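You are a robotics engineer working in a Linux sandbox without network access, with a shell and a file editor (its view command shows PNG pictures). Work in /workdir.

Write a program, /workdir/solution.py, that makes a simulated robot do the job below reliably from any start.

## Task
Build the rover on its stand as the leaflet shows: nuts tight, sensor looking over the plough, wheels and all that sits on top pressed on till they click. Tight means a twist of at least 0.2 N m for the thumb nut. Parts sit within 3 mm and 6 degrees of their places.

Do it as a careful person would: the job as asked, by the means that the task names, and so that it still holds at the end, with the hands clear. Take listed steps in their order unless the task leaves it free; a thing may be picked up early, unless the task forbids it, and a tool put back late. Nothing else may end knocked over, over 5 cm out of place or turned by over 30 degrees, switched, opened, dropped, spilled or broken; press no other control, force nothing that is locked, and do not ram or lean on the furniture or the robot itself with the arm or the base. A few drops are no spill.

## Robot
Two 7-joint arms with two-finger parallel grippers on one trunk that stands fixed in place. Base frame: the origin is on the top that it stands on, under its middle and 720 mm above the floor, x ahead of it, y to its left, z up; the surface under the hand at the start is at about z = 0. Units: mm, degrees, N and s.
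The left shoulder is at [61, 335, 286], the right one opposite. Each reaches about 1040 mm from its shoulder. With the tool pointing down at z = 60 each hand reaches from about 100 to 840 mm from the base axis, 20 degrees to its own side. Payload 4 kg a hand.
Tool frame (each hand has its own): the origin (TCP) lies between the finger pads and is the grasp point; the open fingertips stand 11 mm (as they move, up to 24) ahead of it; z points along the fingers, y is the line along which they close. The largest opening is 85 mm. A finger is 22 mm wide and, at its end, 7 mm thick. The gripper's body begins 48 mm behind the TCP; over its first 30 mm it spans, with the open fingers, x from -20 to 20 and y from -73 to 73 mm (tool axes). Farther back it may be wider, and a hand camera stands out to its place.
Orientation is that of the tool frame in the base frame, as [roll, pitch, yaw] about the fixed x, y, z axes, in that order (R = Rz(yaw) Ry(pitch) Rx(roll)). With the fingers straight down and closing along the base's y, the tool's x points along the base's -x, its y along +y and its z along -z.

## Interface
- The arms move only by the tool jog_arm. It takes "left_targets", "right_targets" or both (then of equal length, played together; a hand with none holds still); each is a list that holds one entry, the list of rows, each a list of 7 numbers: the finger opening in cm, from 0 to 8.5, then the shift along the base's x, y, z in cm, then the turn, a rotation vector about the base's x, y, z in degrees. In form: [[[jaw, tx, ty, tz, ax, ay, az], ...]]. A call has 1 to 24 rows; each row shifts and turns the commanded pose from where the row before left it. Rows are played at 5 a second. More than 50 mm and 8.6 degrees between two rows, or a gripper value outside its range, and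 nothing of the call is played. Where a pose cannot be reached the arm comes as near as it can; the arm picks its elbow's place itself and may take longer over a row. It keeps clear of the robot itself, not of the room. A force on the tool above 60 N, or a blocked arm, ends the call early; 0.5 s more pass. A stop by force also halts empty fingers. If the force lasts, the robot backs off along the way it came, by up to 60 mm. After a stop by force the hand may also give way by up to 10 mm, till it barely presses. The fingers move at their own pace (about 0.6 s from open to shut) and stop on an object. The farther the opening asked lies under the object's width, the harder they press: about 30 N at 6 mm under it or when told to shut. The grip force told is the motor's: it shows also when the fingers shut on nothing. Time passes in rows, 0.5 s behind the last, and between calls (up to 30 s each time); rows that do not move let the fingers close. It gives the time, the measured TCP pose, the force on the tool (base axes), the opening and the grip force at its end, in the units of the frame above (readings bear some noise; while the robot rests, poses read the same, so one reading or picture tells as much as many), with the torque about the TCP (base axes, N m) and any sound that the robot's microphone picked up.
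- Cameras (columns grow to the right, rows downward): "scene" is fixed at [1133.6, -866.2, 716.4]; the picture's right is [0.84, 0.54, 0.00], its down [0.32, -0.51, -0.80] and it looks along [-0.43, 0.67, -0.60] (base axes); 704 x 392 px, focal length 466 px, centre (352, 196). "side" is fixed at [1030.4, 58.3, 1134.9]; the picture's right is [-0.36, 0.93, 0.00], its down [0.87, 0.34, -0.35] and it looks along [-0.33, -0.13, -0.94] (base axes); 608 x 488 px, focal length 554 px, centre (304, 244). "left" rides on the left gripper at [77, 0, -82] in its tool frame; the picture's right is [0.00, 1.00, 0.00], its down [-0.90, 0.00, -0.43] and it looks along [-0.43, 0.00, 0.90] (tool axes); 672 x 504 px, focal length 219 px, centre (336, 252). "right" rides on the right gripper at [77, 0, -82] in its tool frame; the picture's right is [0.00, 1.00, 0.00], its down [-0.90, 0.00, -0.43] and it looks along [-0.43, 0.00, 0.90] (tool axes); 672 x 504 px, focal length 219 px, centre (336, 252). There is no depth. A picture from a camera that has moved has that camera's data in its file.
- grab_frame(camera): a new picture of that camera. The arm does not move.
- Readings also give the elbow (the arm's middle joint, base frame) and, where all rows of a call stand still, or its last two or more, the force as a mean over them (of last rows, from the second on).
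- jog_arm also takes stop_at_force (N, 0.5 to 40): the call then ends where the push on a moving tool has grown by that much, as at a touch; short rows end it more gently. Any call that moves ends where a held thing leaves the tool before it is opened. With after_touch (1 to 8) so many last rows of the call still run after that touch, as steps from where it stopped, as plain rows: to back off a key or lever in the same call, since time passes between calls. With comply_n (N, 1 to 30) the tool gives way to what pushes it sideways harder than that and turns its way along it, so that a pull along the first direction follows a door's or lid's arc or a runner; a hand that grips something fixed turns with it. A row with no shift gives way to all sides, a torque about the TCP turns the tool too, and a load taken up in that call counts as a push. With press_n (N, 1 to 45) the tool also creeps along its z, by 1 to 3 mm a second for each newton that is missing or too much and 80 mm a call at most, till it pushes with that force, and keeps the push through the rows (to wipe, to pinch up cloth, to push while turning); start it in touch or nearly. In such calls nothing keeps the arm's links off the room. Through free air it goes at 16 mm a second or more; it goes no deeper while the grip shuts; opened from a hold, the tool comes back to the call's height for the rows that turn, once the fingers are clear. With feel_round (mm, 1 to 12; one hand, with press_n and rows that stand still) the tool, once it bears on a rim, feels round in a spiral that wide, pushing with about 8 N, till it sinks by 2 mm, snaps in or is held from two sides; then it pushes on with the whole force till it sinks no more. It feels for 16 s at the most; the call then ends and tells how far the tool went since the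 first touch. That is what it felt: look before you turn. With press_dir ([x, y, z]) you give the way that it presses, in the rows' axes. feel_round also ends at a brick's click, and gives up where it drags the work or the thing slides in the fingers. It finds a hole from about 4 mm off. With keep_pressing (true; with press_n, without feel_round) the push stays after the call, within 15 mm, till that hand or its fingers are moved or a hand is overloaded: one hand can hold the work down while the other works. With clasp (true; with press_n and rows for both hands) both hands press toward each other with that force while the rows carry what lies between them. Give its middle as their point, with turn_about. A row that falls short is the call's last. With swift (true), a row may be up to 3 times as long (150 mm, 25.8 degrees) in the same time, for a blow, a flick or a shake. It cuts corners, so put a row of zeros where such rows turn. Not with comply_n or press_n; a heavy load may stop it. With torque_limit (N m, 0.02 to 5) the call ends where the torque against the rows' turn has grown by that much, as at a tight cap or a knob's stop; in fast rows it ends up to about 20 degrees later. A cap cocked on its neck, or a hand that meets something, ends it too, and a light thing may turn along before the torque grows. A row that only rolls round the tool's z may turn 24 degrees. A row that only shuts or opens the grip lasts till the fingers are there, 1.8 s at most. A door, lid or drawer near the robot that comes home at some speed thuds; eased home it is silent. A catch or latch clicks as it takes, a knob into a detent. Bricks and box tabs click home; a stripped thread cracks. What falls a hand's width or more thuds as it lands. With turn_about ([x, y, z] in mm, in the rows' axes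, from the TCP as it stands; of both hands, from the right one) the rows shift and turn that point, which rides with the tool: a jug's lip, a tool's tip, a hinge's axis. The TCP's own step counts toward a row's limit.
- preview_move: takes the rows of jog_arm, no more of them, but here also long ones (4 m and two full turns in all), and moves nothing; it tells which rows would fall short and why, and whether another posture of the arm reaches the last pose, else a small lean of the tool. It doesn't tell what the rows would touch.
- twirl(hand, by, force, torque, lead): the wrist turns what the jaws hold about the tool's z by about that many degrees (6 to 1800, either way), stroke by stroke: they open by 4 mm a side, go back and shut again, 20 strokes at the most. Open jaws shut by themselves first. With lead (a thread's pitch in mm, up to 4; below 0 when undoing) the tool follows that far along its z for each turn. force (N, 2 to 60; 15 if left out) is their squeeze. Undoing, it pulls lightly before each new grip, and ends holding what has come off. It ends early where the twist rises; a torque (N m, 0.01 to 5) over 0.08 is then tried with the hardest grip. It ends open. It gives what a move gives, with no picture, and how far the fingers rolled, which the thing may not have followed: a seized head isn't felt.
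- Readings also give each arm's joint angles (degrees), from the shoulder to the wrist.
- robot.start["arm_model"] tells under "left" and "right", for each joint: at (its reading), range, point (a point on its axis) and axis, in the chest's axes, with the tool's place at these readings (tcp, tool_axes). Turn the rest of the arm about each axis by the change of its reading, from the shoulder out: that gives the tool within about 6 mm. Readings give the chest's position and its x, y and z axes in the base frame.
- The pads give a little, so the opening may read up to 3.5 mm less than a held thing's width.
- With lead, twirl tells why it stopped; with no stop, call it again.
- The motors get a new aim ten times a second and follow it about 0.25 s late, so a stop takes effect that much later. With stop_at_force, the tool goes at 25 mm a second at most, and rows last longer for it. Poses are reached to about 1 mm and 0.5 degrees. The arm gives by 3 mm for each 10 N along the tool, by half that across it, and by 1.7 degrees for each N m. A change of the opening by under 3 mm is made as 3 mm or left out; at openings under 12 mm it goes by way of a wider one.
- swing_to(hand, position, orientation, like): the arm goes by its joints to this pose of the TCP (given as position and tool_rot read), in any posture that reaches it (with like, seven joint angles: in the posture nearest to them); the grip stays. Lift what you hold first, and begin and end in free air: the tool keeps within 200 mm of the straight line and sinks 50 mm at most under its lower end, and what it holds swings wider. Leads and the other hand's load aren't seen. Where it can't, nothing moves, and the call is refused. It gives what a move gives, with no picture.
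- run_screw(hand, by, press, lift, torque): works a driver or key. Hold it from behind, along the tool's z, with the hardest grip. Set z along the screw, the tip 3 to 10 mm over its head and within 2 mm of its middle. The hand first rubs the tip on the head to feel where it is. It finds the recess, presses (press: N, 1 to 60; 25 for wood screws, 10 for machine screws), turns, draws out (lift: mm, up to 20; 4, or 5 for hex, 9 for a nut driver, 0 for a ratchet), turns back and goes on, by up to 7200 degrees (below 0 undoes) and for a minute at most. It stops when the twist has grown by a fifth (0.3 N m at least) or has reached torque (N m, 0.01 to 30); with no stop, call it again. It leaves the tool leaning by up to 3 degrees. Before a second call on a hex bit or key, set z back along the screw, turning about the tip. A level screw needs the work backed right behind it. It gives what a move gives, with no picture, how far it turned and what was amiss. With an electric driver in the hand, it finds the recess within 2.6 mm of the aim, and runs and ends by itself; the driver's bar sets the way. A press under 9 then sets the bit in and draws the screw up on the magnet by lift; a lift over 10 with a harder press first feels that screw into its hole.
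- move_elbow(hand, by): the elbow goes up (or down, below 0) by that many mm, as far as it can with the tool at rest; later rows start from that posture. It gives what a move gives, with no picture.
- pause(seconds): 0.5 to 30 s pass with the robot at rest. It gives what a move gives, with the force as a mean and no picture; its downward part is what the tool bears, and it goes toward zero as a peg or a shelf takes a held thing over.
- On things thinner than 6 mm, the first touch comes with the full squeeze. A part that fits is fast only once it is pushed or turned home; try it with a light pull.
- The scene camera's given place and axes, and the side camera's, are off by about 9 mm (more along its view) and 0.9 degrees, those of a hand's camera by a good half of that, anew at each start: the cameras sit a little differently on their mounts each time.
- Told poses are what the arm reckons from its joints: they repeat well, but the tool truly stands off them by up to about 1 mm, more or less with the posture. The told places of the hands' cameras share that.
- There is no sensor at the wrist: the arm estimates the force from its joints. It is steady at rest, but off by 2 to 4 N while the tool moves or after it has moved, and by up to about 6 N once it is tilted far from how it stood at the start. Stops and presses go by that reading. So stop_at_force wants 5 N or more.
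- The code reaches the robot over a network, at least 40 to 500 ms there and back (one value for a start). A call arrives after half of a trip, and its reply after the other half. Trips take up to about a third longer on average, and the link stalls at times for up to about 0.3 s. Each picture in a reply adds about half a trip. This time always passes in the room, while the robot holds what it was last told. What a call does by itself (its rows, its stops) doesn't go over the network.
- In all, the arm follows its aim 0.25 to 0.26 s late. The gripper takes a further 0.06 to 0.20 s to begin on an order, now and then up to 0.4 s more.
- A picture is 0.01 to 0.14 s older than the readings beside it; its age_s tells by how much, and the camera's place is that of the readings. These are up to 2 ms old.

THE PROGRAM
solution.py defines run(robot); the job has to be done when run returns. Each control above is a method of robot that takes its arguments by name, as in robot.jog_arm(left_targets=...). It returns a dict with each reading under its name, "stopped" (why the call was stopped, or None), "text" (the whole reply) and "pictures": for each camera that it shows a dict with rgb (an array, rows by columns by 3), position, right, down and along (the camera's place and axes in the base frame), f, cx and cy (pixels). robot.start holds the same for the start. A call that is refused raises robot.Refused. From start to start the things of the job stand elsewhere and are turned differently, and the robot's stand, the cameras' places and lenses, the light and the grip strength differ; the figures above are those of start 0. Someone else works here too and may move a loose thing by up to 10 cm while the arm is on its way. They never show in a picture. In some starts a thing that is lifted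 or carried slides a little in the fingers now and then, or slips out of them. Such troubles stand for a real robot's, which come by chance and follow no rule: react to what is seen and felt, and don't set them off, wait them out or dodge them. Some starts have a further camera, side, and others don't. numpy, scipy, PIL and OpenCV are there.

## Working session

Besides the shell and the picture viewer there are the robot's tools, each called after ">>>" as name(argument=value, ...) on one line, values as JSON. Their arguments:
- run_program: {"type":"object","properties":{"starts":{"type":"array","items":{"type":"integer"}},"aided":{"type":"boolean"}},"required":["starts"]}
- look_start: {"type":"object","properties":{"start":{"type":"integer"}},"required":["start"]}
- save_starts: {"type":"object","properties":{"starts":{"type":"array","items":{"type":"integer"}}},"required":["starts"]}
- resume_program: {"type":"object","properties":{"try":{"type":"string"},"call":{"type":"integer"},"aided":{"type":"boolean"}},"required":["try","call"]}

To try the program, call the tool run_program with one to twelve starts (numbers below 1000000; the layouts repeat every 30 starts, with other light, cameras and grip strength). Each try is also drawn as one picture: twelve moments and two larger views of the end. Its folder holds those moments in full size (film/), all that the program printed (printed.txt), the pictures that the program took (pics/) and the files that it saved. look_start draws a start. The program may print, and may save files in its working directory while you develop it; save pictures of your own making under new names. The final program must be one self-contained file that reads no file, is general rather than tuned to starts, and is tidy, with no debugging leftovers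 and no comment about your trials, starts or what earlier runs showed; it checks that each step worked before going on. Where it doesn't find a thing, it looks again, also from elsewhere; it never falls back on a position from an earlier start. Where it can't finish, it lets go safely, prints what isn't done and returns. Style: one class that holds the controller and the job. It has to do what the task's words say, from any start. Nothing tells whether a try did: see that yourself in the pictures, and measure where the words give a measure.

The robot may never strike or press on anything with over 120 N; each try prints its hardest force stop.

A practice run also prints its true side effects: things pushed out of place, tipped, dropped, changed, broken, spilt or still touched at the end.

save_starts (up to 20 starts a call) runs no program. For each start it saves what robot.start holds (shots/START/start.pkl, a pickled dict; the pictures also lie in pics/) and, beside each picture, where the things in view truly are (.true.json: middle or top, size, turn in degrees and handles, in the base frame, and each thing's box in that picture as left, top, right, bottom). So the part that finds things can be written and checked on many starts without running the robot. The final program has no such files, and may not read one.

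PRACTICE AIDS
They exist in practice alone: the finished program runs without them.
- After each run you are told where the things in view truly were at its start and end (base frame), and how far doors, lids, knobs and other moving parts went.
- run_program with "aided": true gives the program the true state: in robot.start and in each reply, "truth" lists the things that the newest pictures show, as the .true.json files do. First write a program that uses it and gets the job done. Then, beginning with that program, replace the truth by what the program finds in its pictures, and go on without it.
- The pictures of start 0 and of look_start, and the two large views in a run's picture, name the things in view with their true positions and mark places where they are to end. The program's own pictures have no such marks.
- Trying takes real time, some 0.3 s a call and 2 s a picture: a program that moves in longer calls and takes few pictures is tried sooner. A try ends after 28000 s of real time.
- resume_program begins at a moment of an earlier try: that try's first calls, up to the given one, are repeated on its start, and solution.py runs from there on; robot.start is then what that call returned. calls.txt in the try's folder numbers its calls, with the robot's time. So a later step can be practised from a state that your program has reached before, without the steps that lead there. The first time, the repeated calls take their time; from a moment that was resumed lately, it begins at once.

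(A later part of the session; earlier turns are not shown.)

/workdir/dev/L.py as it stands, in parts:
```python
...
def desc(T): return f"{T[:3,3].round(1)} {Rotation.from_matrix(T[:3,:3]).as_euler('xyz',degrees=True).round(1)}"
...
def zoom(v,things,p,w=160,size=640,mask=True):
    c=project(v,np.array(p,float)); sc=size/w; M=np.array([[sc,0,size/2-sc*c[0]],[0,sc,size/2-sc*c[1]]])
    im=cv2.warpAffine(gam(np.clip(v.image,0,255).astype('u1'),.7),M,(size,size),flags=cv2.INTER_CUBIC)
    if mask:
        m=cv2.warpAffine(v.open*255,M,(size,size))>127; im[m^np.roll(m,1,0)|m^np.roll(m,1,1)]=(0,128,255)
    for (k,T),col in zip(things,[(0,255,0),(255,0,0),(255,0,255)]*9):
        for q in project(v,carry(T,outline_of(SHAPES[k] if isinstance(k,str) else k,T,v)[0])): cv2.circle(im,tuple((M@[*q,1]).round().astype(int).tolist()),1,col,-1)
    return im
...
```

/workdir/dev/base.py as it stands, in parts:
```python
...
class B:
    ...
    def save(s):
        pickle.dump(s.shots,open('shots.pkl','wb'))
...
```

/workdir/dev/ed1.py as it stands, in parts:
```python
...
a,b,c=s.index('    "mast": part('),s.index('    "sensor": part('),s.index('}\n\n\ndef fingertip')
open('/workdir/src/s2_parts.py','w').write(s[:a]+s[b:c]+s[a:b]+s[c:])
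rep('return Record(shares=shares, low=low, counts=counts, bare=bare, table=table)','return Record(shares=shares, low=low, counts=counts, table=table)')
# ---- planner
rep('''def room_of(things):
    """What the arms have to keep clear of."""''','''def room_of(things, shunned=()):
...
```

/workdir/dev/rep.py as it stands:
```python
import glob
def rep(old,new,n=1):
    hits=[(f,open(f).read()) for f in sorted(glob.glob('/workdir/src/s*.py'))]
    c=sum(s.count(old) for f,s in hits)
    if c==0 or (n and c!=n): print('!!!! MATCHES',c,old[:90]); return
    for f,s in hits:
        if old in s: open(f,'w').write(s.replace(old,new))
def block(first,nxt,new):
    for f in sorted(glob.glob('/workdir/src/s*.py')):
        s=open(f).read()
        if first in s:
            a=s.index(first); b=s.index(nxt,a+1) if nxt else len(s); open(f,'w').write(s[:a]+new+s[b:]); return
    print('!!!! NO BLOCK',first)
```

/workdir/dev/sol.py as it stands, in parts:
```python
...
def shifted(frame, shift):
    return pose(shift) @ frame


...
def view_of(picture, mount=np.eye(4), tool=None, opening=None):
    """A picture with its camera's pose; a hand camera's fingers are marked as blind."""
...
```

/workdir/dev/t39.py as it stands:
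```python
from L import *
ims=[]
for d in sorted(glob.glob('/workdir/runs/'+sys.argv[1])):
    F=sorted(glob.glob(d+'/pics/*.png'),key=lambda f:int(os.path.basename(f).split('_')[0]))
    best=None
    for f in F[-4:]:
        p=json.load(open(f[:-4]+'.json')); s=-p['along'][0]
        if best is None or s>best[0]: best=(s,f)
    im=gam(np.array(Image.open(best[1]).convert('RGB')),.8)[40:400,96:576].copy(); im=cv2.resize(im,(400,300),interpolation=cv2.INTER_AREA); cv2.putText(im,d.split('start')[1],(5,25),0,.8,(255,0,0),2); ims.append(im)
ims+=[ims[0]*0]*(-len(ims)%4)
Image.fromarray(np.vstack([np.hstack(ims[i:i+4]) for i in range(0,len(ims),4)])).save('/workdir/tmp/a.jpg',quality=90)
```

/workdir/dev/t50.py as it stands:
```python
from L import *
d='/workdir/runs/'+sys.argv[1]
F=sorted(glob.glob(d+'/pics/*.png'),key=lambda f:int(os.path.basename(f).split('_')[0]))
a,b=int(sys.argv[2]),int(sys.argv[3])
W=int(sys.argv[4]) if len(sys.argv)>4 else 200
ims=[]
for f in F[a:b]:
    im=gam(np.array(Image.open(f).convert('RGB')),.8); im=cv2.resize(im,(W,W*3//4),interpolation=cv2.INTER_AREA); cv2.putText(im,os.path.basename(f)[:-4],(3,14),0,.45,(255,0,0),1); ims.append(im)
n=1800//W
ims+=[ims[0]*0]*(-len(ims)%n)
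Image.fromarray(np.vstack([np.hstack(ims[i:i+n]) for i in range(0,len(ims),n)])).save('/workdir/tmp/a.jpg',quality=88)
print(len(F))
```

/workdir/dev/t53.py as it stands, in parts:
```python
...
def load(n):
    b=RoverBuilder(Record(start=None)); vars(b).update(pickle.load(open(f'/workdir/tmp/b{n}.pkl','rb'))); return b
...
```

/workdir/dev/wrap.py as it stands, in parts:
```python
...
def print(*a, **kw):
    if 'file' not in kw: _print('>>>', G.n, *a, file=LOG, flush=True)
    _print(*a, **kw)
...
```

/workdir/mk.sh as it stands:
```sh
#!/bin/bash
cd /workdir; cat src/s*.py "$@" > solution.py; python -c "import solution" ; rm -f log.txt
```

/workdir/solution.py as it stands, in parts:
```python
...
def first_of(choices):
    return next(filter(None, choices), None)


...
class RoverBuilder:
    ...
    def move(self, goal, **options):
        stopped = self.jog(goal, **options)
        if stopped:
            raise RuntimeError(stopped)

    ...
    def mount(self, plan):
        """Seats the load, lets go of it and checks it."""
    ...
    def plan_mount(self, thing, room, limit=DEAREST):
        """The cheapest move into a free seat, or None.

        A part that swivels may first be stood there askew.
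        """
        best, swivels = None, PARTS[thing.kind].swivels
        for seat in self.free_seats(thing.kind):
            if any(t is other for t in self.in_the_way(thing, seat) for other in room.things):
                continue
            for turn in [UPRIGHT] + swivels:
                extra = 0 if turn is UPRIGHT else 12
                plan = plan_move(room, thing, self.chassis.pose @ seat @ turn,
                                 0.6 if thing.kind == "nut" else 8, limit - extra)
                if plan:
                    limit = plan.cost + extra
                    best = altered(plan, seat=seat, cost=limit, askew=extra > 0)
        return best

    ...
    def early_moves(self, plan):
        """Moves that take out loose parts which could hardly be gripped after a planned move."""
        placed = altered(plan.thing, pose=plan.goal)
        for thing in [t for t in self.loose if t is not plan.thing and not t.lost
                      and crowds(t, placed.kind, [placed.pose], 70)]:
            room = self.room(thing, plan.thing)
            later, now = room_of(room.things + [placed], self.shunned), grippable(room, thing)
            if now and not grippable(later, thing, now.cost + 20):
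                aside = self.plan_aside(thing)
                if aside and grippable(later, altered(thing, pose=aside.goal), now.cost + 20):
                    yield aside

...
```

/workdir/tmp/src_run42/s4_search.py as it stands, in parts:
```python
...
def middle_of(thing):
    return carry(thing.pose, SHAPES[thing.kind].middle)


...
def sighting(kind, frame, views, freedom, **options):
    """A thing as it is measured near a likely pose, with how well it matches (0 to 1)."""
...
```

View /workdir/tmp/leaflet.jpg

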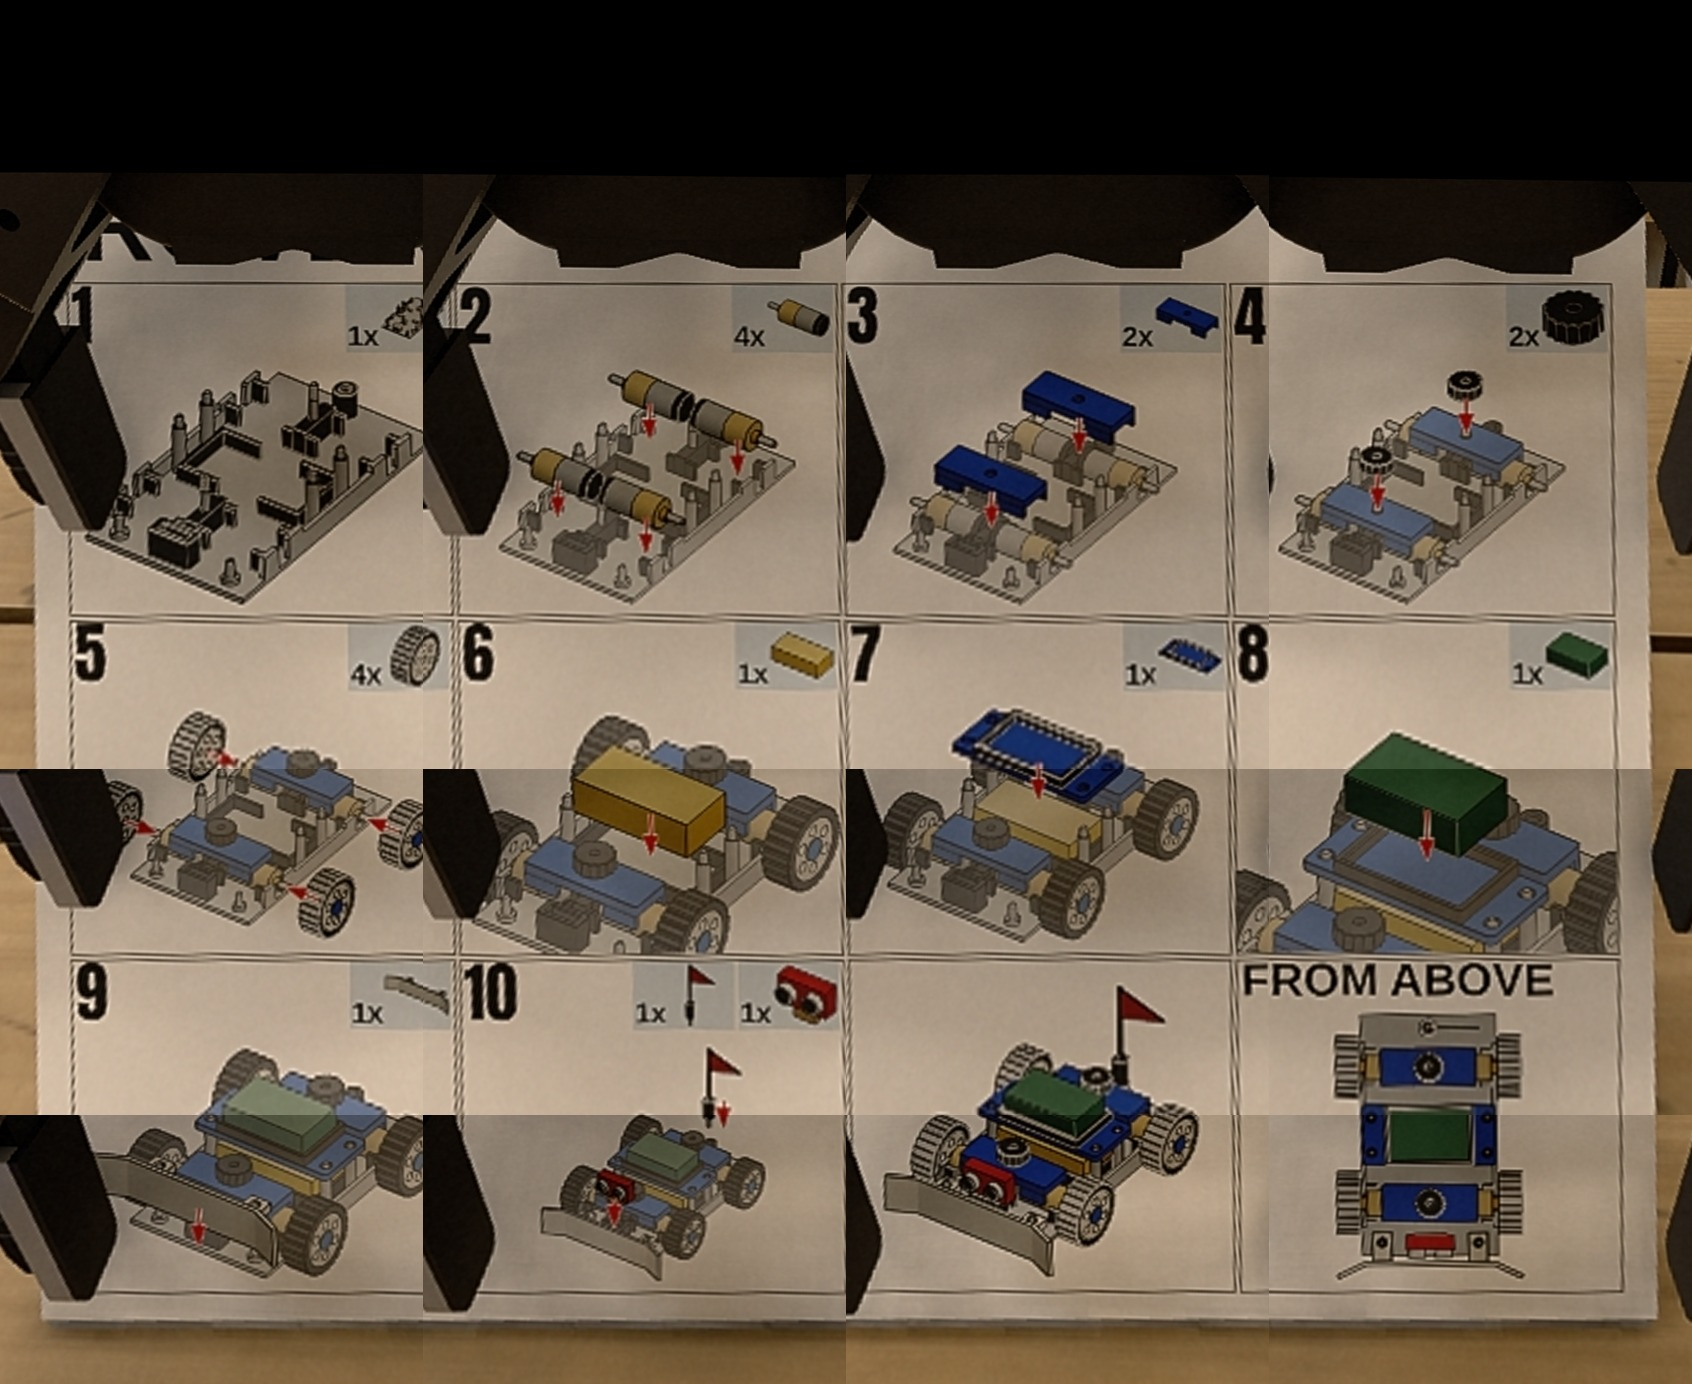

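```bash
cd /workdir/dev && python - <<'E'
from rep import *
rep('''        if plan:
            return first_of(self.early_moves(plan)) or plan
        plan = first_of(move''','''        if plan and plan.seat is not None:
            plan = first_of(self.early_moves(plan)) or plan
        plan = plan or first_of(move''')
rep('could hardly be gripped after a planned move.','could hardly be gripped after a planned mount.')
E
cd .. && ./mk.sh && python dev/lint.py; awk 'length>100' solution.py; cp solution.py tmp/clean45.py; cd dev && python t39.py '042*'
```

```text
2031 lines
```

View /workdir/tmp/a.jpg

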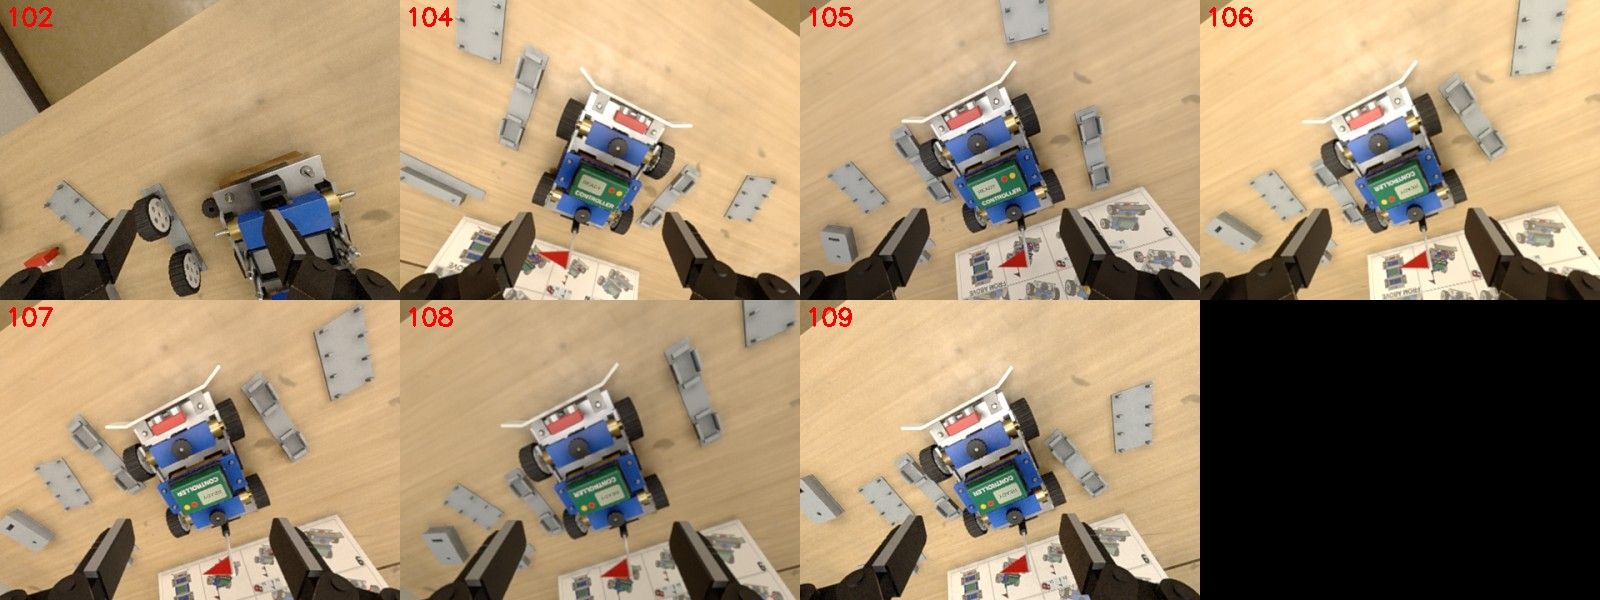

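>>> run_program(starts=[132,159,131,133,110,111,112])

```text
start 132: the program ran to its end; ended at 1524 s after 715 calls; force stops 0; side effects: none; picture: runs/045_start132/film.png
truly, at the start (base frame, mm): drive motor middle [619.0, -467.0, 16.0], turned -104.0 degrees; drive motor middle [560.0, -452.0, 16.0], turned -104.0 degrees; motor clamp middle [796.0, -292.0, 9.0], turned -48.0 degrees; drive motor middle [810.0, 148.0, 16.0], turned -68.0 degrees; drive motor middle [754.0, 126.0, 16.0], turned -68.0 degrees; motor clamp middle [422.0, 173.0, 9.0], turned -102.0 degrees; rover battery middle [769.0, -498.0, 13.0], turned 154.0 degrees; thumb nut middle [726.0, -63.0, 8.0], turned 158.0 degrees; thumb nut middle [512.0, 315.0, 8.0], turned -48.0 degrees; rover wheel middle [613.0, -330.0, 33.0], turned 84.0 degrees; rover wheel middle [749.0, -4.0, 33.0], turned 92.0 degrees; rover wheel middle [519.0, -321.0, 33.0], turned 84.0 degrees; rover wheel middle [655.0, -7.0, 33.0], turned 92.0 degrees; deck middle [403.0, -471.0, 8.0], turned 52.0 degrees; controller middle [857.0, 292.0, 12.0], turned -36.0 degrees; plough middle [522.0, 143.0, 21.0], turned 91.0 degrees
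truly, at the end (base frame, mm): drive motor middle [704.0, -191.0, 42.0], turned 145.0 degrees; drive motor middle [580.0, -191.0, 42.0], turned 157.0 degrees; motor clamp middle [704.0, -150.0, 54.0], turned 90.0 degrees; drive motor middle [704.0, -108.0, 42.0], turned -180.0 degrees; drive motor middle [579.0, -109.0, 42.0], turned 38.0 degrees; motor clamp middle [580.0, -150.0, 54.0], turned -90.0 degrees; rover battery middle [641.0, -151.0, 43.0], turned 90.0 degrees; thumb nut middle [580.0, -150.0, 70.0], turned 70.0 degrees; thumb nut middle [704.0, -150.0, 70.0], turned -76.0 degrees; rover wheel middle [704.0, -224.0, 42.0], turned -180.0 degrees; rover wheel middle [703.0, -76.0, 42.0], turned -180.0 degrees; rover wheel middle [580.0, -224.0, 42.0], turned -180.0 degrees; rover wheel middle [579.0, -76.0, 42.0], turned -180.0 degrees; deck middle [642.0, -150.0, 74.0], turned 90.0 degrees; controller middle [642.0, -150.0, 84.0], turned -90.0 degrees; plough middle [752.0, -150.0, 37.0], turned 90.0 degrees
The rover is built.

start 159: the program ran to its end; ended at 1503 s after 672 calls; force stops 0; side effects: none; picture: runs/045_start159/film.png
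truly, at the start (base frame, mm): drive motor middle [816.0, -379.0, 16.0], turned -101.0 degrees; drive motor middle [757.0, -368.0, 16.0], turned -101.0 degrees; motor clamp middle [437.0, -258.0, 9.0], turned 84.0 degrees; drive motor middle [733.0, 42.0, 16.0], turned -90.0 degrees; drive motor middle [673.0, 42.0, 16.0], turned -90.0 degrees; motor clamp middle [794.0, 175.0, 9.0], turned 72.0 degrees; rover battery middle [609.0, -610.0, 13.0], turned 163.0 degrees; thumb nut middle [327.0, -525.0, 8.0], turned -79.0 degrees; thumb nut middle [457.0, -96.0, 8.0], turned -144.0 degrees; rover wheel middle [675.0, -424.0, 33.0], turned 70.0 degrees; rover wheel middle [722.0, -39.0, 33.0], turned 95.0 degrees; rover wheel middle [587.0, -392.0, 33.0], turned 70.0 degrees; rover wheel middle [629.0, -47.0, 33.0], turned 95.0 degrees; deck middle [458.0, -394.0, 8.0], turned 168.0 degrees; controller middle [815.0, 51.0, 12.0], turned -86.0 degrees; plough middle [495.0, 33.0, 14.0], turned -94.0 degrees
truly, at the end (base frame, mm): drive motor middle [652.0, -241.0, 42.0], turned 0.0 degrees; drive motor middle [529.0, -242.0, 42.0], turned 0.0 degrees; motor clamp middle [529.0, -200.0, 54.0], turned 90.0 degrees; drive motor middle [653.0, -159.0, 42.0], turned -180.0 degrees; drive motor middle [529.0, -159.0, 42.0], turned 140.0 degrees; motor clamp middle [653.0, -200.0, 54.0], turned -89.0 degrees; rover battery middle [590.0, -201.0, 43.0], turned -90.0 degrees; thumb nut middle [653.0, -200.0, 70.0], turned -83.0 degrees; thumb nut middle [529.0, -200.0, 70.0], turned -172.0 degrees; rover wheel middle [529.0, -275.0, 42.0], turned 0.0 degrees; rover wheel middle [652.0, -126.0, 42.0], turned -180.0 degrees; rover wheel middle [653.0, -274.0, 42.0],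 turned 0.0 degrees; rover wheel middle [529.0, -126.0, 42.0], turned 180.0 degrees; deck middle [591.0, -200.0, 74.0], turned -90.0 degrees; controller middle [591.0, -200.0, 84.0], turned -90.0 degrees; plough middle [701.0, -200.0, 37.0], turned 90.0 degrees
The rover is built.

start 131: the program ran to its end; ended at 1885 s after 845 calls; force stops 0; side effects: none; picture: runs/045_start131/film.png
truly, at the start (base frame, mm): drive motor middle [646.0, -419.0, 16.0], turned -114.0 degrees; drive motor middle [591.0, -394.0, 16.0], turned -114.0 degrees; motor clamp middle [720.0, -231.0, 9.0], turned -179.0 degrees; drive motor middle [764.0, 148.0, 16.0], turned -89.0 degrees; drive motor middle [704.0, 146.0, 16.0], turned -89.0 degrees; motor clamp middle [836.0, -110.0, 9.0], turned 135.0 degrees; rover battery middle [846.0, -339.0, 13.0], turned -144.0 degrees; thumb nut middle [583.0, -482.0, 8.0], turned 152.0 degrees; thumb nut middle [882.0, 78.0, 8.0], turned -78.0 degrees; rover wheel middle [744.0, -301.0, 33.0], turned 97.0 degrees; rover wheel middle [703.0, 49.0, 33.0], turned 112.0 degrees; rover wheel middle [651.0, -313.0, 33.0], turned 97.0 degrees; rover wheel middle [616.0, 13.0, 33.0], turned 112.0 degrees; deck middle [756.0, -550.0, 8.0], turned 108.0 degrees; controller middle [749.0, 276.0, 12.0], turned -48.0 degrees; plough middle [516.0, 286.0, 14.0], turned 76.0 degrees
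truly, at the end (base frame, mm): drive motor middle [703.0, -192.0, 42.0], turned 8.0 degrees; drive motor middle [579.0, -192.0, 42.0], turned 33.0 degrees; motor clamp middle [703.0, -151.0, 54.0], turned -90.0 degrees; drive motor middle [703.0, -109.0, 42.0], turned 180.0 degrees; drive motor middle [580.0, -109.0, 42.0], turned 139.0 degrees; motor clamp middle [579.0, -150.0, 54.0], turned -90.0 degrees; rover battery middle [641.0, -150.0, 43.0], turned -90.0 degrees; thumb nut middle [579.0, -150.0, 70.0], turned 157.0 degrees; thumb nut middle [703.0, -151.0, 70.0], turned -177.0 degrees; rover wheel middle [579.0, -224.0, 42.0], turned -1.0 degrees; rover wheel middle [704.0, -76.0, 42.0], turned 180.0 degrees; rover wheel middle [703.0, -224.0, 42.0], turned 179.0 degrees; rover wheel middle [580.0, -76.0, 42.0], turned 180.0 degrees; deck middle [641.0, -150.0, 74.0], turned 90.0 degrees; controller middle [641.0, -150.0, 84.0], turned -90.0 degrees; plough middle [752.0, -151.0, 37.0], turned 90.0 degrees
Trying again: the fingers missed the nut.
Trying again: the wheel isn't where it was.
The rover is built.

start 133: the program ran to its end; ended at 2049 s after 841 calls; force stops 0; side effects: none; picture: runs/045_start133/film.png
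truly, at the start (base frame, mm): drive motor middle [742.0, -424.0, 16.0], turned -81.0 degrees; drive motor middle [683.0, -433.0, 16.0], turned -81.0 degrees; motor clamp middle [612.0, -429.0, 9.0], turned -82.0 degrees; drive motor middle [779.0, 101.0, 16.0], turned -82.0 degrees; drive motor middle [720.0, 93.0, 16.0], turned -82.0 degrees; motor clamp middle [783.0, 274.0, 9.0], turned -59.0 degrees; rover battery middle [824.0, -334.0, 13.0], turned -71.0 degrees; thumb nut middle [662.0, -592.0, 8.0], turned 41.0 degrees; thumb nut middle [595.0, 260.0, 8.0], turned 95.0 degrees; rover wheel middle [705.0, -319.0, 33.0], turned 67.0 degrees; rover wheel middle [733.0, 15.0, 33.0], turned 90.0 degrees; rover wheel middle [618.0, -282.0, 33.0], turned 67.0 degrees; rover wheel middle [639.0, 15.0, 33.0], turned 90.0 degrees; deck middle [507.0, -505.0, 8.0], turned -60.0 degrees; controller middle [759.0, -57.0, 12.0], turned -97.0 degrees; plough middle [536.0, 45.0, 17.0], turned 65.0 degrees
truly, at the end (base frame, mm): drive motor middle [704.0, -190.0, 42.0], turned 57.0 degrees; drive motor middle [579.0, -192.0, 42.0], turned 173.0 degrees; motor clamp middle [580.0, -150.0, 54.0], turned -89.0 degrees; drive motor middle [703.0, -108.0, 42.0], turned -179.0 degrees; drive motor middle [579.0, -109.0, 42.0], turned 79.0 degrees; motor clamp middle [703.0, -149.0, 54.0], turned -89.0 degrees; rover battery middle [642.0, -150.0, 43.0], turned -90.0 degrees; thumb nut middle [703.0, -149.0, 70.0], turned 69.0 degrees; thumb nut middle [579.0, -150.0, 70.0], turned 38.0 degrees; rover wheel middle [704.0, -223.0, 42.0], turned 179.0 degrees; rover wheel middle [579.0, -76.0, 42.0], turned -180.0 degrees; rover wheel middle [580.0, -224.0, 42.0], turned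 -180.0 degrees; rover wheel middle [703.0, -75.0, 42.0], turned 179.0 degrees; deck middle [641.0, -150.0, 74.0], turned -89.0 degrees; controller middle [641.0, -150.0, 84.0], turned -89.0 degrees; plough middle [751.0, -149.0, 37.0], turned 90.0 degrees
Trying again: the controller isn't where it was.
Trying again: the controller isn't where it was.
Trying again: the controller isn't where it was.
Trying again: the controller isn't where it was.
Trying again: the controller isn't where it was.
Trying again: the controller isn't where it was.
The rover is built.

start 110: the program ran to its end; ended at 1391 s after 656 calls; force stops 0; side effects: none; picture: runs/045_start110/film.png
truly, at the start (base frame, mm): drive motor middle [749.0, -477.0, 16.0], turned -110.0 degrees; drive motor middle [693.0, -457.0, 16.0], turned -110.0 degrees; motor clamp middle [623.0, -644.0, 9.0], turned 54.0 degrees; drive motor middle [600.0, 77.0, 16.0], turned -65.0 degrees; drive motor middle [545.0, 52.0, 16.0], turned -65.0 degrees; motor clamp middle [449.0, -141.0, 9.0], turned -89.0 degrees; rover battery middle [768.0, -621.0, 13.0], turned 53.0 degrees; thumb nut middle [837.0, -365.0, 8.0], turned 162.0 degrees; thumb nut middle [833.0, -207.0, 8.0], turned 5.0 degrees; rover wheel middle [684.0, -344.0, 33.0], turned 94.0 degrees; rover wheel middle [674.0, -94.0, 33.0], turned 90.0 degrees; rover wheel middle [590.0, -350.0, 33.0], turned 94.0 degrees; rover wheel middle [580.0, -94.0, 33.0], turned 90.0 degrees; deck middle [527.0, -489.0, 8.0], turned 105.0 degrees; controller middle [721.0, 143.0, 12.0], turned 91.0 degrees; plough middle [443.0, 96.0, 21.0], turned 87.0 degrees
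truly, at the end (base frame, mm): drive motor middle [528.0, -240.0, 42.0], turned -1.0 degrees; drive motor middle [652.0, -242.0, 42.0], turned 45.0 degrees; motor clamp middle [653.0, -201.0, 54.0], turned 89.0 degrees; drive motor middle [529.0, -157.0, 42.0], turned 92.0 degrees; drive motor middle [653.0, -159.0, 42.0], turned 127.0 degrees; motor clamp middle [529.0, -199.0, 54.0], turned -91.0 degrees; rover battery middle [591.0, -199.0, 43.0], turned 89.0 degrees; thumb nut middle [529.0, -199.0, 70.0], turned -172.0 degrees; thumb nut middle [653.0, -201.0, 70.0], turned -114.0 degrees; rover wheel middle [652.0, -275.0, 42.0], turned 179.0 degrees; rover wheel middle [654.0, -127.0, 42.0], turned 179.0 degrees; rover wheel middle [528.0, -273.0, 42.0], turned 178.0 degrees; rover wheel middle [530.0, -125.0, 42.0], turned 175.0 degrees; deck middle [591.0, -200.0, 74.0], turned 89.0 degrees; controller middle [591.0, -200.0, 84.0], turned 89.0 degrees; plough middle [701.0, -202.0, 37.0], turned 89.0 degrees
The rover is built.

start 111: the program ran to its end; ended at 1674 s after 649 calls; force stops 0; side effects: none; picture: runs/045_start111/film.png
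truly, at the start (base frame, mm): drive motor middle [666.0, -415.0, 16.0], turned -80.0 degrees; drive motor middle [607.0, -426.0, 16.0], turned -80.0 degrees; motor clamp middle [503.0, -544.0, 9.0], turned -5.0 degrees; drive motor middle [768.0, 119.0, 16.0], turned -98.0 degrees; drive motor middle [708.0, 128.0, 16.0], turned -98.0 degrees; motor clamp middle [670.0, 347.0, 9.0], turned -100.0 degrees; rover battery middle [771.0, -429.0, 13.0], turned -7.0 degrees; thumb nut middle [578.0, -38.0, 8.0], turned 152.0 degrees; thumb nut middle [573.0, 85.0, 8.0], turned 51.0 degrees; rover wheel middle [747.0, -266.0, 33.0], turned 118.0 degrees; rover wheel middle [758.0, 26.0, 33.0], turned 101.0 degrees; rover wheel middle [664.0, -310.0, 33.0], turned 118.0 degrees; rover wheel middle [666.0, 7.0, 33.0], turned 101.0 degrees; deck middle [503.0, -421.0, 8.0], turned -61.0 degrees; controller middle [778.0, 230.0, 12.0], turned -71.0 degrees; plough middle [422.0, 44.0, 17.0], turned -89.0 degrees
truly, at the end (base frame, mm): drive motor middle [653.0, -193.0, 42.0], turned 108.0 degrees; drive motor middle [529.0, -191.0, 42.0], turned 93.0 degrees; motor clamp middle [530.0, -149.0, 54.0], turned 90.0 degrees; drive motor middle [654.0, -109.0, 42.0], turned 180.0 degrees; drive motor middle [530.0, -108.0, 42.0], turned -73.0 degrees; motor clamp middle [654.0, -151.0, 54.0], turned -91.0 degrees; rover battery middle [591.0, -150.0, 43.0], turned 90.0 degrees; thumb nut middle [653.0, -151.0, 70.0], turned 126.0 degrees; thumb nut middle [529.0, -149.0, 70.0], turned 24.0 degrees; rover wheel middle [529.0, -224.0, 42.0], turned 0.0 degrees; rover wheel middle [654.0, -76.0, 42.0], turned 180.0 degrees; rover wheel middle [653.0, -226.0, 42.0], turned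 179.0 degrees; rover wheel middle [531.0, -76.0, 42.0], turned 180.0 degrees; deck middle [591.0, -150.0, 74.0], turned -91.0 degrees; controller middle [591.0, -150.0, 84.0], turned -90.0 degrees; plough middle [701.0, -151.0, 37.0], turned 89.0 degrees
The rover is built.

start 112: the program ran to its end; ended at 1589 s after 663 calls; force stops 0; side effects: none; picture: runs/045_start112/film.png
truly, at the start (base frame, mm): drive motor middle [792.0, -397.0, 16.0], turned -55.0 degrees; drive motor middle [743.0, -431.0, 16.0], turned -55.0 degrees; motor clamp middle [543.0, -322.0, 9.0], turned -67.0 degrees; drive motor middle [751.0, 124.0, 16.0], turned -104.0 degrees; drive motor middle [692.0, 138.0, 16.0], turned -104.0 degrees; motor clamp middle [833.0, 222.0, 9.0], turned 77.0 degrees; rover battery middle [642.0, -581.0, 13.0], turned 48.0 degrees; thumb nut middle [480.0, -143.0, 8.0], turned 7.0 degrees; thumb nut middle [621.0, -288.0, 8.0], turned 143.0 degrees; rover wheel middle [789.0, -273.0, 33.0], turned 90.0 degrees; rover wheel middle [713.0, 28.0, 33.0], turned 96.0 degrees; rover wheel middle [695.0, -273.0, 33.0], turned 90.0 degrees; rover wheel middle [620.0, 18.0, 33.0], turned 96.0 degrees; deck middle [445.0, -470.0, 8.0], turned 156.0 degrees; controller middle [697.0, 360.0, 12.0], turned -133.0 degrees; plough middle [435.0, 244.0, 17.0], turned 70.0 degrees
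truly, at the end (base frame, mm): drive motor middle [579.0, -191.0, 42.0], turned 0.0 degrees; drive motor middle [703.0, -192.0, 42.0], turned 45.0 degrees; motor clamp middle [579.0, -149.0, 54.0], turned -90.0 degrees; drive motor middle [703.0, -108.0, 42.0], turned 180.0 degrees; drive motor middle [580.0, -107.0, 42.0], turned 42.0 degrees; motor clamp middle [702.0, -150.0, 54.0], turned -90.0 degrees; rover battery middle [642.0, -150.0, 43.0], turned 90.0 degrees; thumb nut middle [703.0, -150.0, 70.0], turned -27.0 degrees; thumb nut middle [579.0, -149.0, 70.0], turned 111.0 degrees; rover wheel middle [579.0, -224.0, 42.0], turned 0.0 degrees; rover wheel middle [703.0, -76.0, 42.0], turned 180.0 degrees; rover wheel middle [702.0, -224.0, 42.0], turned 0.0 degrees; rover wheel middle [580.0, -75.0, 42.0], turned 0.0 degrees; deck middle [641.0, -150.0, 74.0], turned -90.0 degrees; controller middle [641.0, -150.0, 84.0], turned -91.0 degrees; plough middle [751.0, -150.0, 37.0], turned 90.0 degrees
Trying again: the fingers missed the nut.
The rover is built.
```

```bash
cd /workdir/dev && python t39.py '045*' && cp ../tmp/a.jpg ../tmp/b.jpg && python t50.py 045_start133 70 142 200
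```

```text
145
```

View /workdir/tmp/b.jpg

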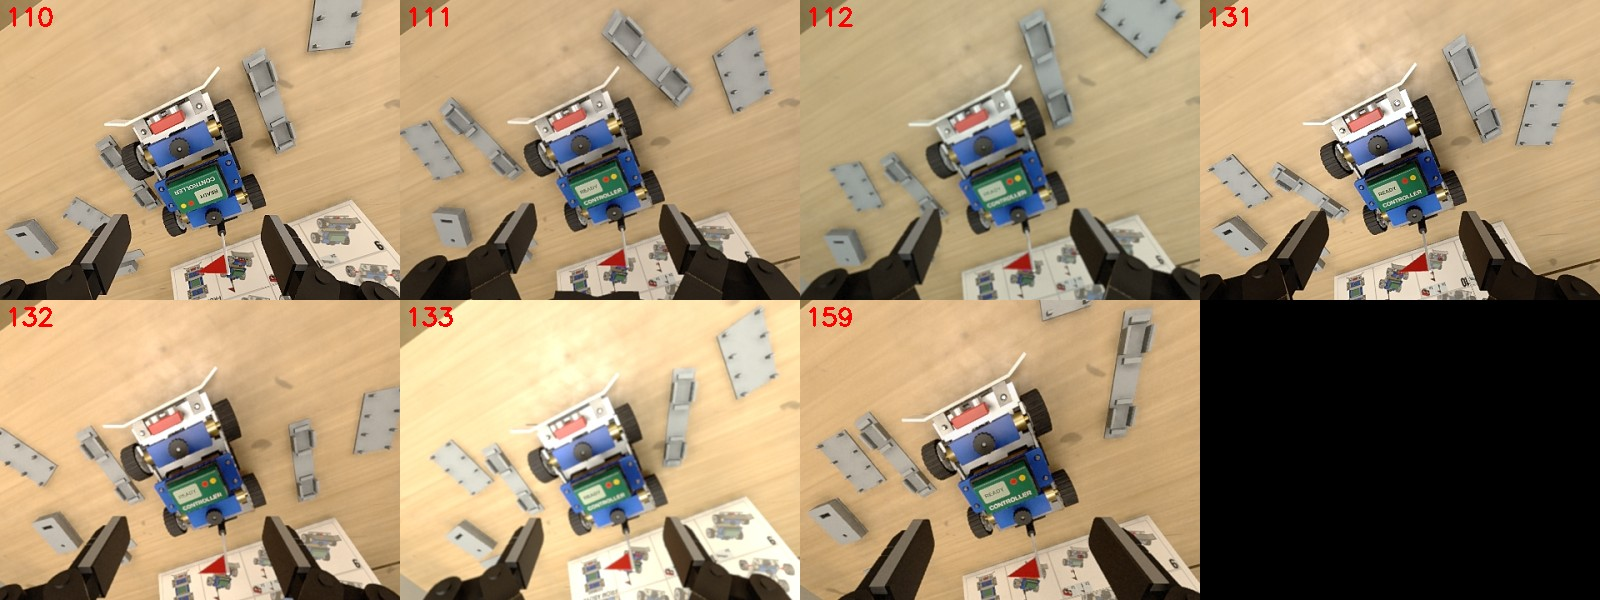

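View /workdir/tmp/a.jpg

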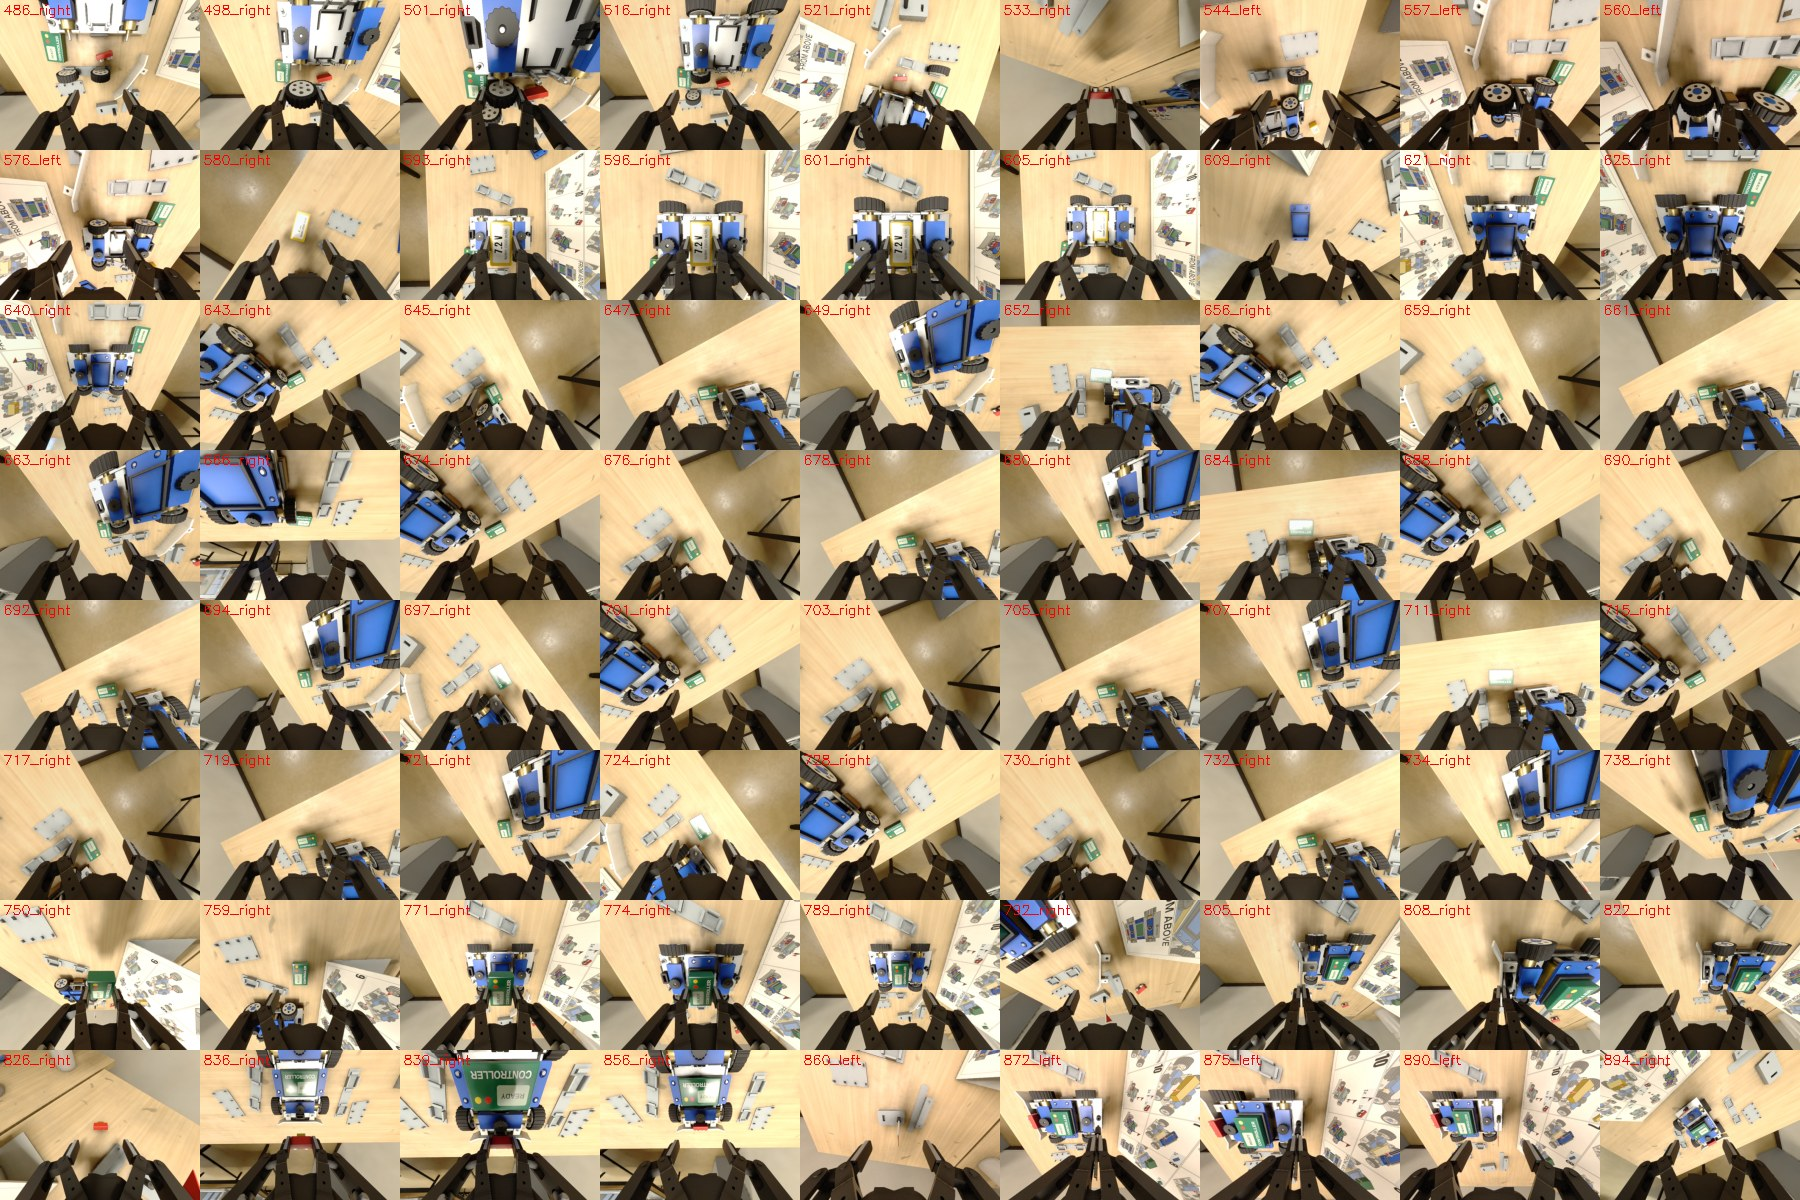

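```bash
cd /workdir/dev && sed -n 1,116p ../src/s4_search.py; grep -n "FAIR, \|CERTAIN =" ../src/s3*.py; cat > t63.py <<'E'
from L import *
d='/workdir/runs/045_start133/pics/'
cam=np.eye(4); cam[:3,:3]=Rotation.from_matrix(np.array([[0,1,0],[-.9,0,-.43],[-.43,0,.9]]).T).as_matrix(); cam[:3,3]=[77,0,-82]
B=pickle.load(open('/workdir/tmp/b133.pkl','rb')); c=[t for t in B['loose'] if t.kind=='controller'][0]; print(desc(c.pose))
ims=[]
for n,dx in ((652,0),(666,0),(684,35),(697,35),(711,35),(724,35),(738,35)):
    f=d+f'{n}_right'; p=json.load(open(f+'.json')); p['rgb']=np.array(Image.open(f+'.png').convert('RGB'))
    v=view_of(p); v=view_of(p,B['mounts']['right'],v.told@inv(cam),85); T=shifted(c.pose,[dx,0,0])
    s=sighting('controller',T,[v],(4,4,.3,.5,.5,5)); print(n,round(s.match,2),round(s.edges,2),desc(inv(T)@s.pose))
    ims.append(zoom(v,[('controller',s.pose)],middle_of(s),140,250))
Image.fromarray(np.hstack(ims)).save('/workdir/tmp/a.jpg')
E
python t51.py 045_start133 12 | head -3; python t63.py
```

```text
def ramp(value, zero, one):
    return np.clip((value - zero) / (one - zero), 0, 1)


def tints_of(view):
    """For each pixel, how much it looks like each colour, with the table's wood as reference."""
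    if not view.tints:
        r, g, b = cv2.split(np.log((view.image + 6) / (view.wood + 6)))
        light, red, blue = (r + g + b) / 3, r - g, b - g
        plain = ramp(red, 0.25, 0.12) * ramp(red, -0.5, -0.35) * ramp(blue, 0.7, 0.55)
        grey = plain * ramp(blue - red, 0.08, 0.22)
        black = plain * ramp(light - 0.4 * grey, -0.55, -0.9) * ramp(blue, -0.3, -0.05)
        view.tints.append(np.uint8(255 * np.dstack([
            np.maximum(black, ramp(light, -1.2, -1.8)), grey * ramp(light, -0.9, -0.5),
            ramp(blue, 0.35, 0.6), ramp(red, 0.15, 0.35) * ramp(blue + 0.5 * red, 0, 0.2),
            ramp(red, -0.2, -0.35) * ramp(blue, 0.35, 0.2),
            ramp(blue - 0.25 * light, -0.1, -0.3) * ramp(abs(red), 0.3, 0.2),
            np.maximum(grey, ramp(abs(light), 0.2, 0.5)), np.ones_like(light)])))
    return view.tints[0]


CELL, CEILING, NEAREST = 3.0, 129, 290
DOUBTFUL, FAIR, SURE, CERTAIN = 0.25, 0.33, 0.42, 0.55


def colour_space(views, middle, reach):
    """For each cell over a piece of the table, how much the views agree on each colour there."""
    low = np.r_[middle[:2] - reach, 0]
    counts = (np.r_[2 * (middle - low)[:2], CEILING] / CELL).astype(int)
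    layers, shares = [], np.zeros((*counts[::-1], 8), "u1")
    for view in views:
        rows, columns = np.indices(view.open.shape)
        rays = unit(np.dstack([columns - view.centre[0], rows - view.centre[1],
                               np.full(rows.shape, view.focal)]))
        steepness = np.maximum(-rays @ view.pose[2, :3], 0) * min(1, 300 / view.pose[2, 3])
        lens = np.c_[np.eye(3, 2) * view.focal, [*view.centre, 1]]
        weighted = tints_of(view) * (view.open * steepness ** 2).astype("f4")[..., None]
        layers.append((lens @ (inv(view.pose) @ pose(low))[:3] * [CELL, CELL, CELL, 1],
                       [half.astype("u1") for half in np.dsplit(weighted, 2)]))
    for level in range(counts[2]):
        sums = np.zeros((2, counts[1], counts[0], 4), "f4")
        for (camera, halves), k in product(layers, range(2)):
            plane = np.c_[camera[:, :2], camera[:, 2] * level + camera[:, 3]]
            sums[k] += cv2.warpPerspective(halves[k], plane, counts[:2].tolist(),
                                           flags=cv2.INTER_LINEAR | cv2.WARP_INVERSE_MAP)
        shares[level] = np.dstack(sums * (255 / (sums[1, :, :, 3:] + 25)))
    bare = (shares[0, :, :, :METAL].max(2) < 100) & (shares[0, :, :, ANY] > 80)
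    table = np.zeros_like(bare)
    rows, columns = (np.flatnonzero(bare.mean(axis) > 0.1) for axis in (1, 0))
    if len(rows) and len(columns):
        table[rows[0]:rows[-1], columns[0]:columns[-1]] = True
    table &= low[0] + CELL * np.arange(counts[0]) > NEAREST
    return Record(shares=shares, low=low, counts=counts, table=table)


def probes_of(shape, chance):
    """Points just inside and well outside of a shape's skin, picked by their chance."""
    chance = chance * (shape.colours != ANY)
    chance /= np.sqrt(np.bincount(shape.colours, chance) + 1e-9)[shape.colours]
    picks = np.searchsorted(np.cumsum(chance), np.arange(1, 131) * 0.618034 % 1 * chance.sum())
    outside = shape.points[picks] + 8 * shape.normals[picks]
    outside += 3 * unit(outside - shape.middle)
    free = distance_to(shape, outside) > 5
    every = np.r_[picks, picks[free]]
    return Record(points=np.vstack([shape.points[picks] - shape.normals[picks], outside[free]]),
                  colours=shape.colours[every], normals=shape.normals[every],
                  weights=np.r_[np.full(130, 1 / 130), np.full(free.sum(), -0.7 / free.sum())])


def likely_poses(shape, space, frames, count):
    """Slides the shape over the table in each of these attitudes; gives the best matches."""
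    nx, ny, nz = space.counts
    strides, shares, found = np.array([8, 8 * nx, 8 * nx * ny]), space.shares.ravel(), []
    colours = np.setdiff1d(shape.colours, [ANY, METAL])
    coloured = np.max([space.shares[..., c].max(0) for c in colours], 0) > 90
    rows, columns = np.nonzero(cv2.dilate(coloured.astype("u1"), np.ones((7, 7))) * space.table)
    for frame in frames:
        frame = pose(-carry(frame, shape.middle) * [1, 1, 0]) @ frame
        probes = probes_of(shape, np.clip(shape.normals @ frame[2, :3] + 0.35, 0, 1)
                           * (carry(frame, shape.points)[:, 2] < CEILING))
        cells, weights = np.round(carry(frame, probes.points) / CELL).astype(int), probes.weights
        cells[:, 2] = np.clip(cells[:, 2], 0, nz - 1)
        (x0, y0, _), (x1, y1, _) = -cells.min(0), space.counts - cells.max(0)
        inside = (columns >= x0) & (columns < x1) & (rows >= y0) & (rows < y1)
        places, offsets = (8 * (rows * nx + columns))[inside], cells @ strides + probes.colours
        few = np.r_[:14, 130:140]
        places = places[np.argsort(-weights[few] @ shares[offsets[few, None] + places])[:1200]]
        merits = weights @ shares[offsets[:, None] + places] / 255
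        shifts = space.low + CELL * np.c_[places // 8 % nx, places // 8 // nx, 0 * places]
        for _ in range(count if len(places) else 0):
            best = merits.argmax()
            found.append((merits[best], pose(shifts[best]) @ frame))
            merits[norm(shifts - shifts[best], axis=1) < 25] = -1
    return found


def colour_match(shape, frame, views):
    """The share of a shape's visible skin that has its colour in the views."""
    picks = np.flatnonzero(shape.colours != ANY)[::len(shape.points) // 400]
    right, shown = np.zeros(ANY), np.zeros(ANY)
    for view in views:
        seen = in_sight(view, shape, frame, shape.points[picks])
        tints = sample(tints_of(view), project(view, carry(frame, shape.points[picks])))
        tints = tints[np.arange(len(picks)), shape.colours[picks]] / 255
        right += np.bincount(shape.colours[picks], seen * tints, ANY)
        shown += np.bincount(shape.colours[picks], seen, ANY)
    return (right / np.sqrt(shown + 1)).sum() / (np.sqrt(shown).sum() + 1)


def middle_of(thing):
    return carry(thing.pose, SHAPES[thing.kind].middle)


def lowest(shape, frame):
    return carry(frame, shape.corners)[:, 2].min()

['004_left.png', '006_left.png', '009_left.png', '011_left.png', '014_left.png', '016_left.png', '020_right.png', '023_right.png', '025_right.png', '028_right.png', '031_right.png', '035_right.png']
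[ 641.81 -148.91   -0.  ]
battery 0.54 [ 824. -334.   13.] 0 0
[760.6 -56.7  -0.1] [-0.  -0.  -7.3]
652 0.15 0.37 [-0.5  0.  -0. ] [-0.  -0.   0.2]
666 0.27 0.54 [-1. -0. -0.] [0.  0.  0.3]
684 0.24 0.46 [ 0.5  0.6 -0. ] [ 0.  0. -0.]
697 0.25 0.43 [ 0.6 -0.1  0. ] [-0.   0.   0.7]
711 0.12 0.44 [-1.2  0.6 -0. ] [-0.  -0.  -0.1]
724 0.2 0.41 [ 0.3  0.1 -0. ] [-0.   0.   1.1]
738 0.5 0.62 [-0.8  0.9 -0. ] [ 0.  -0.  -0.4]
```

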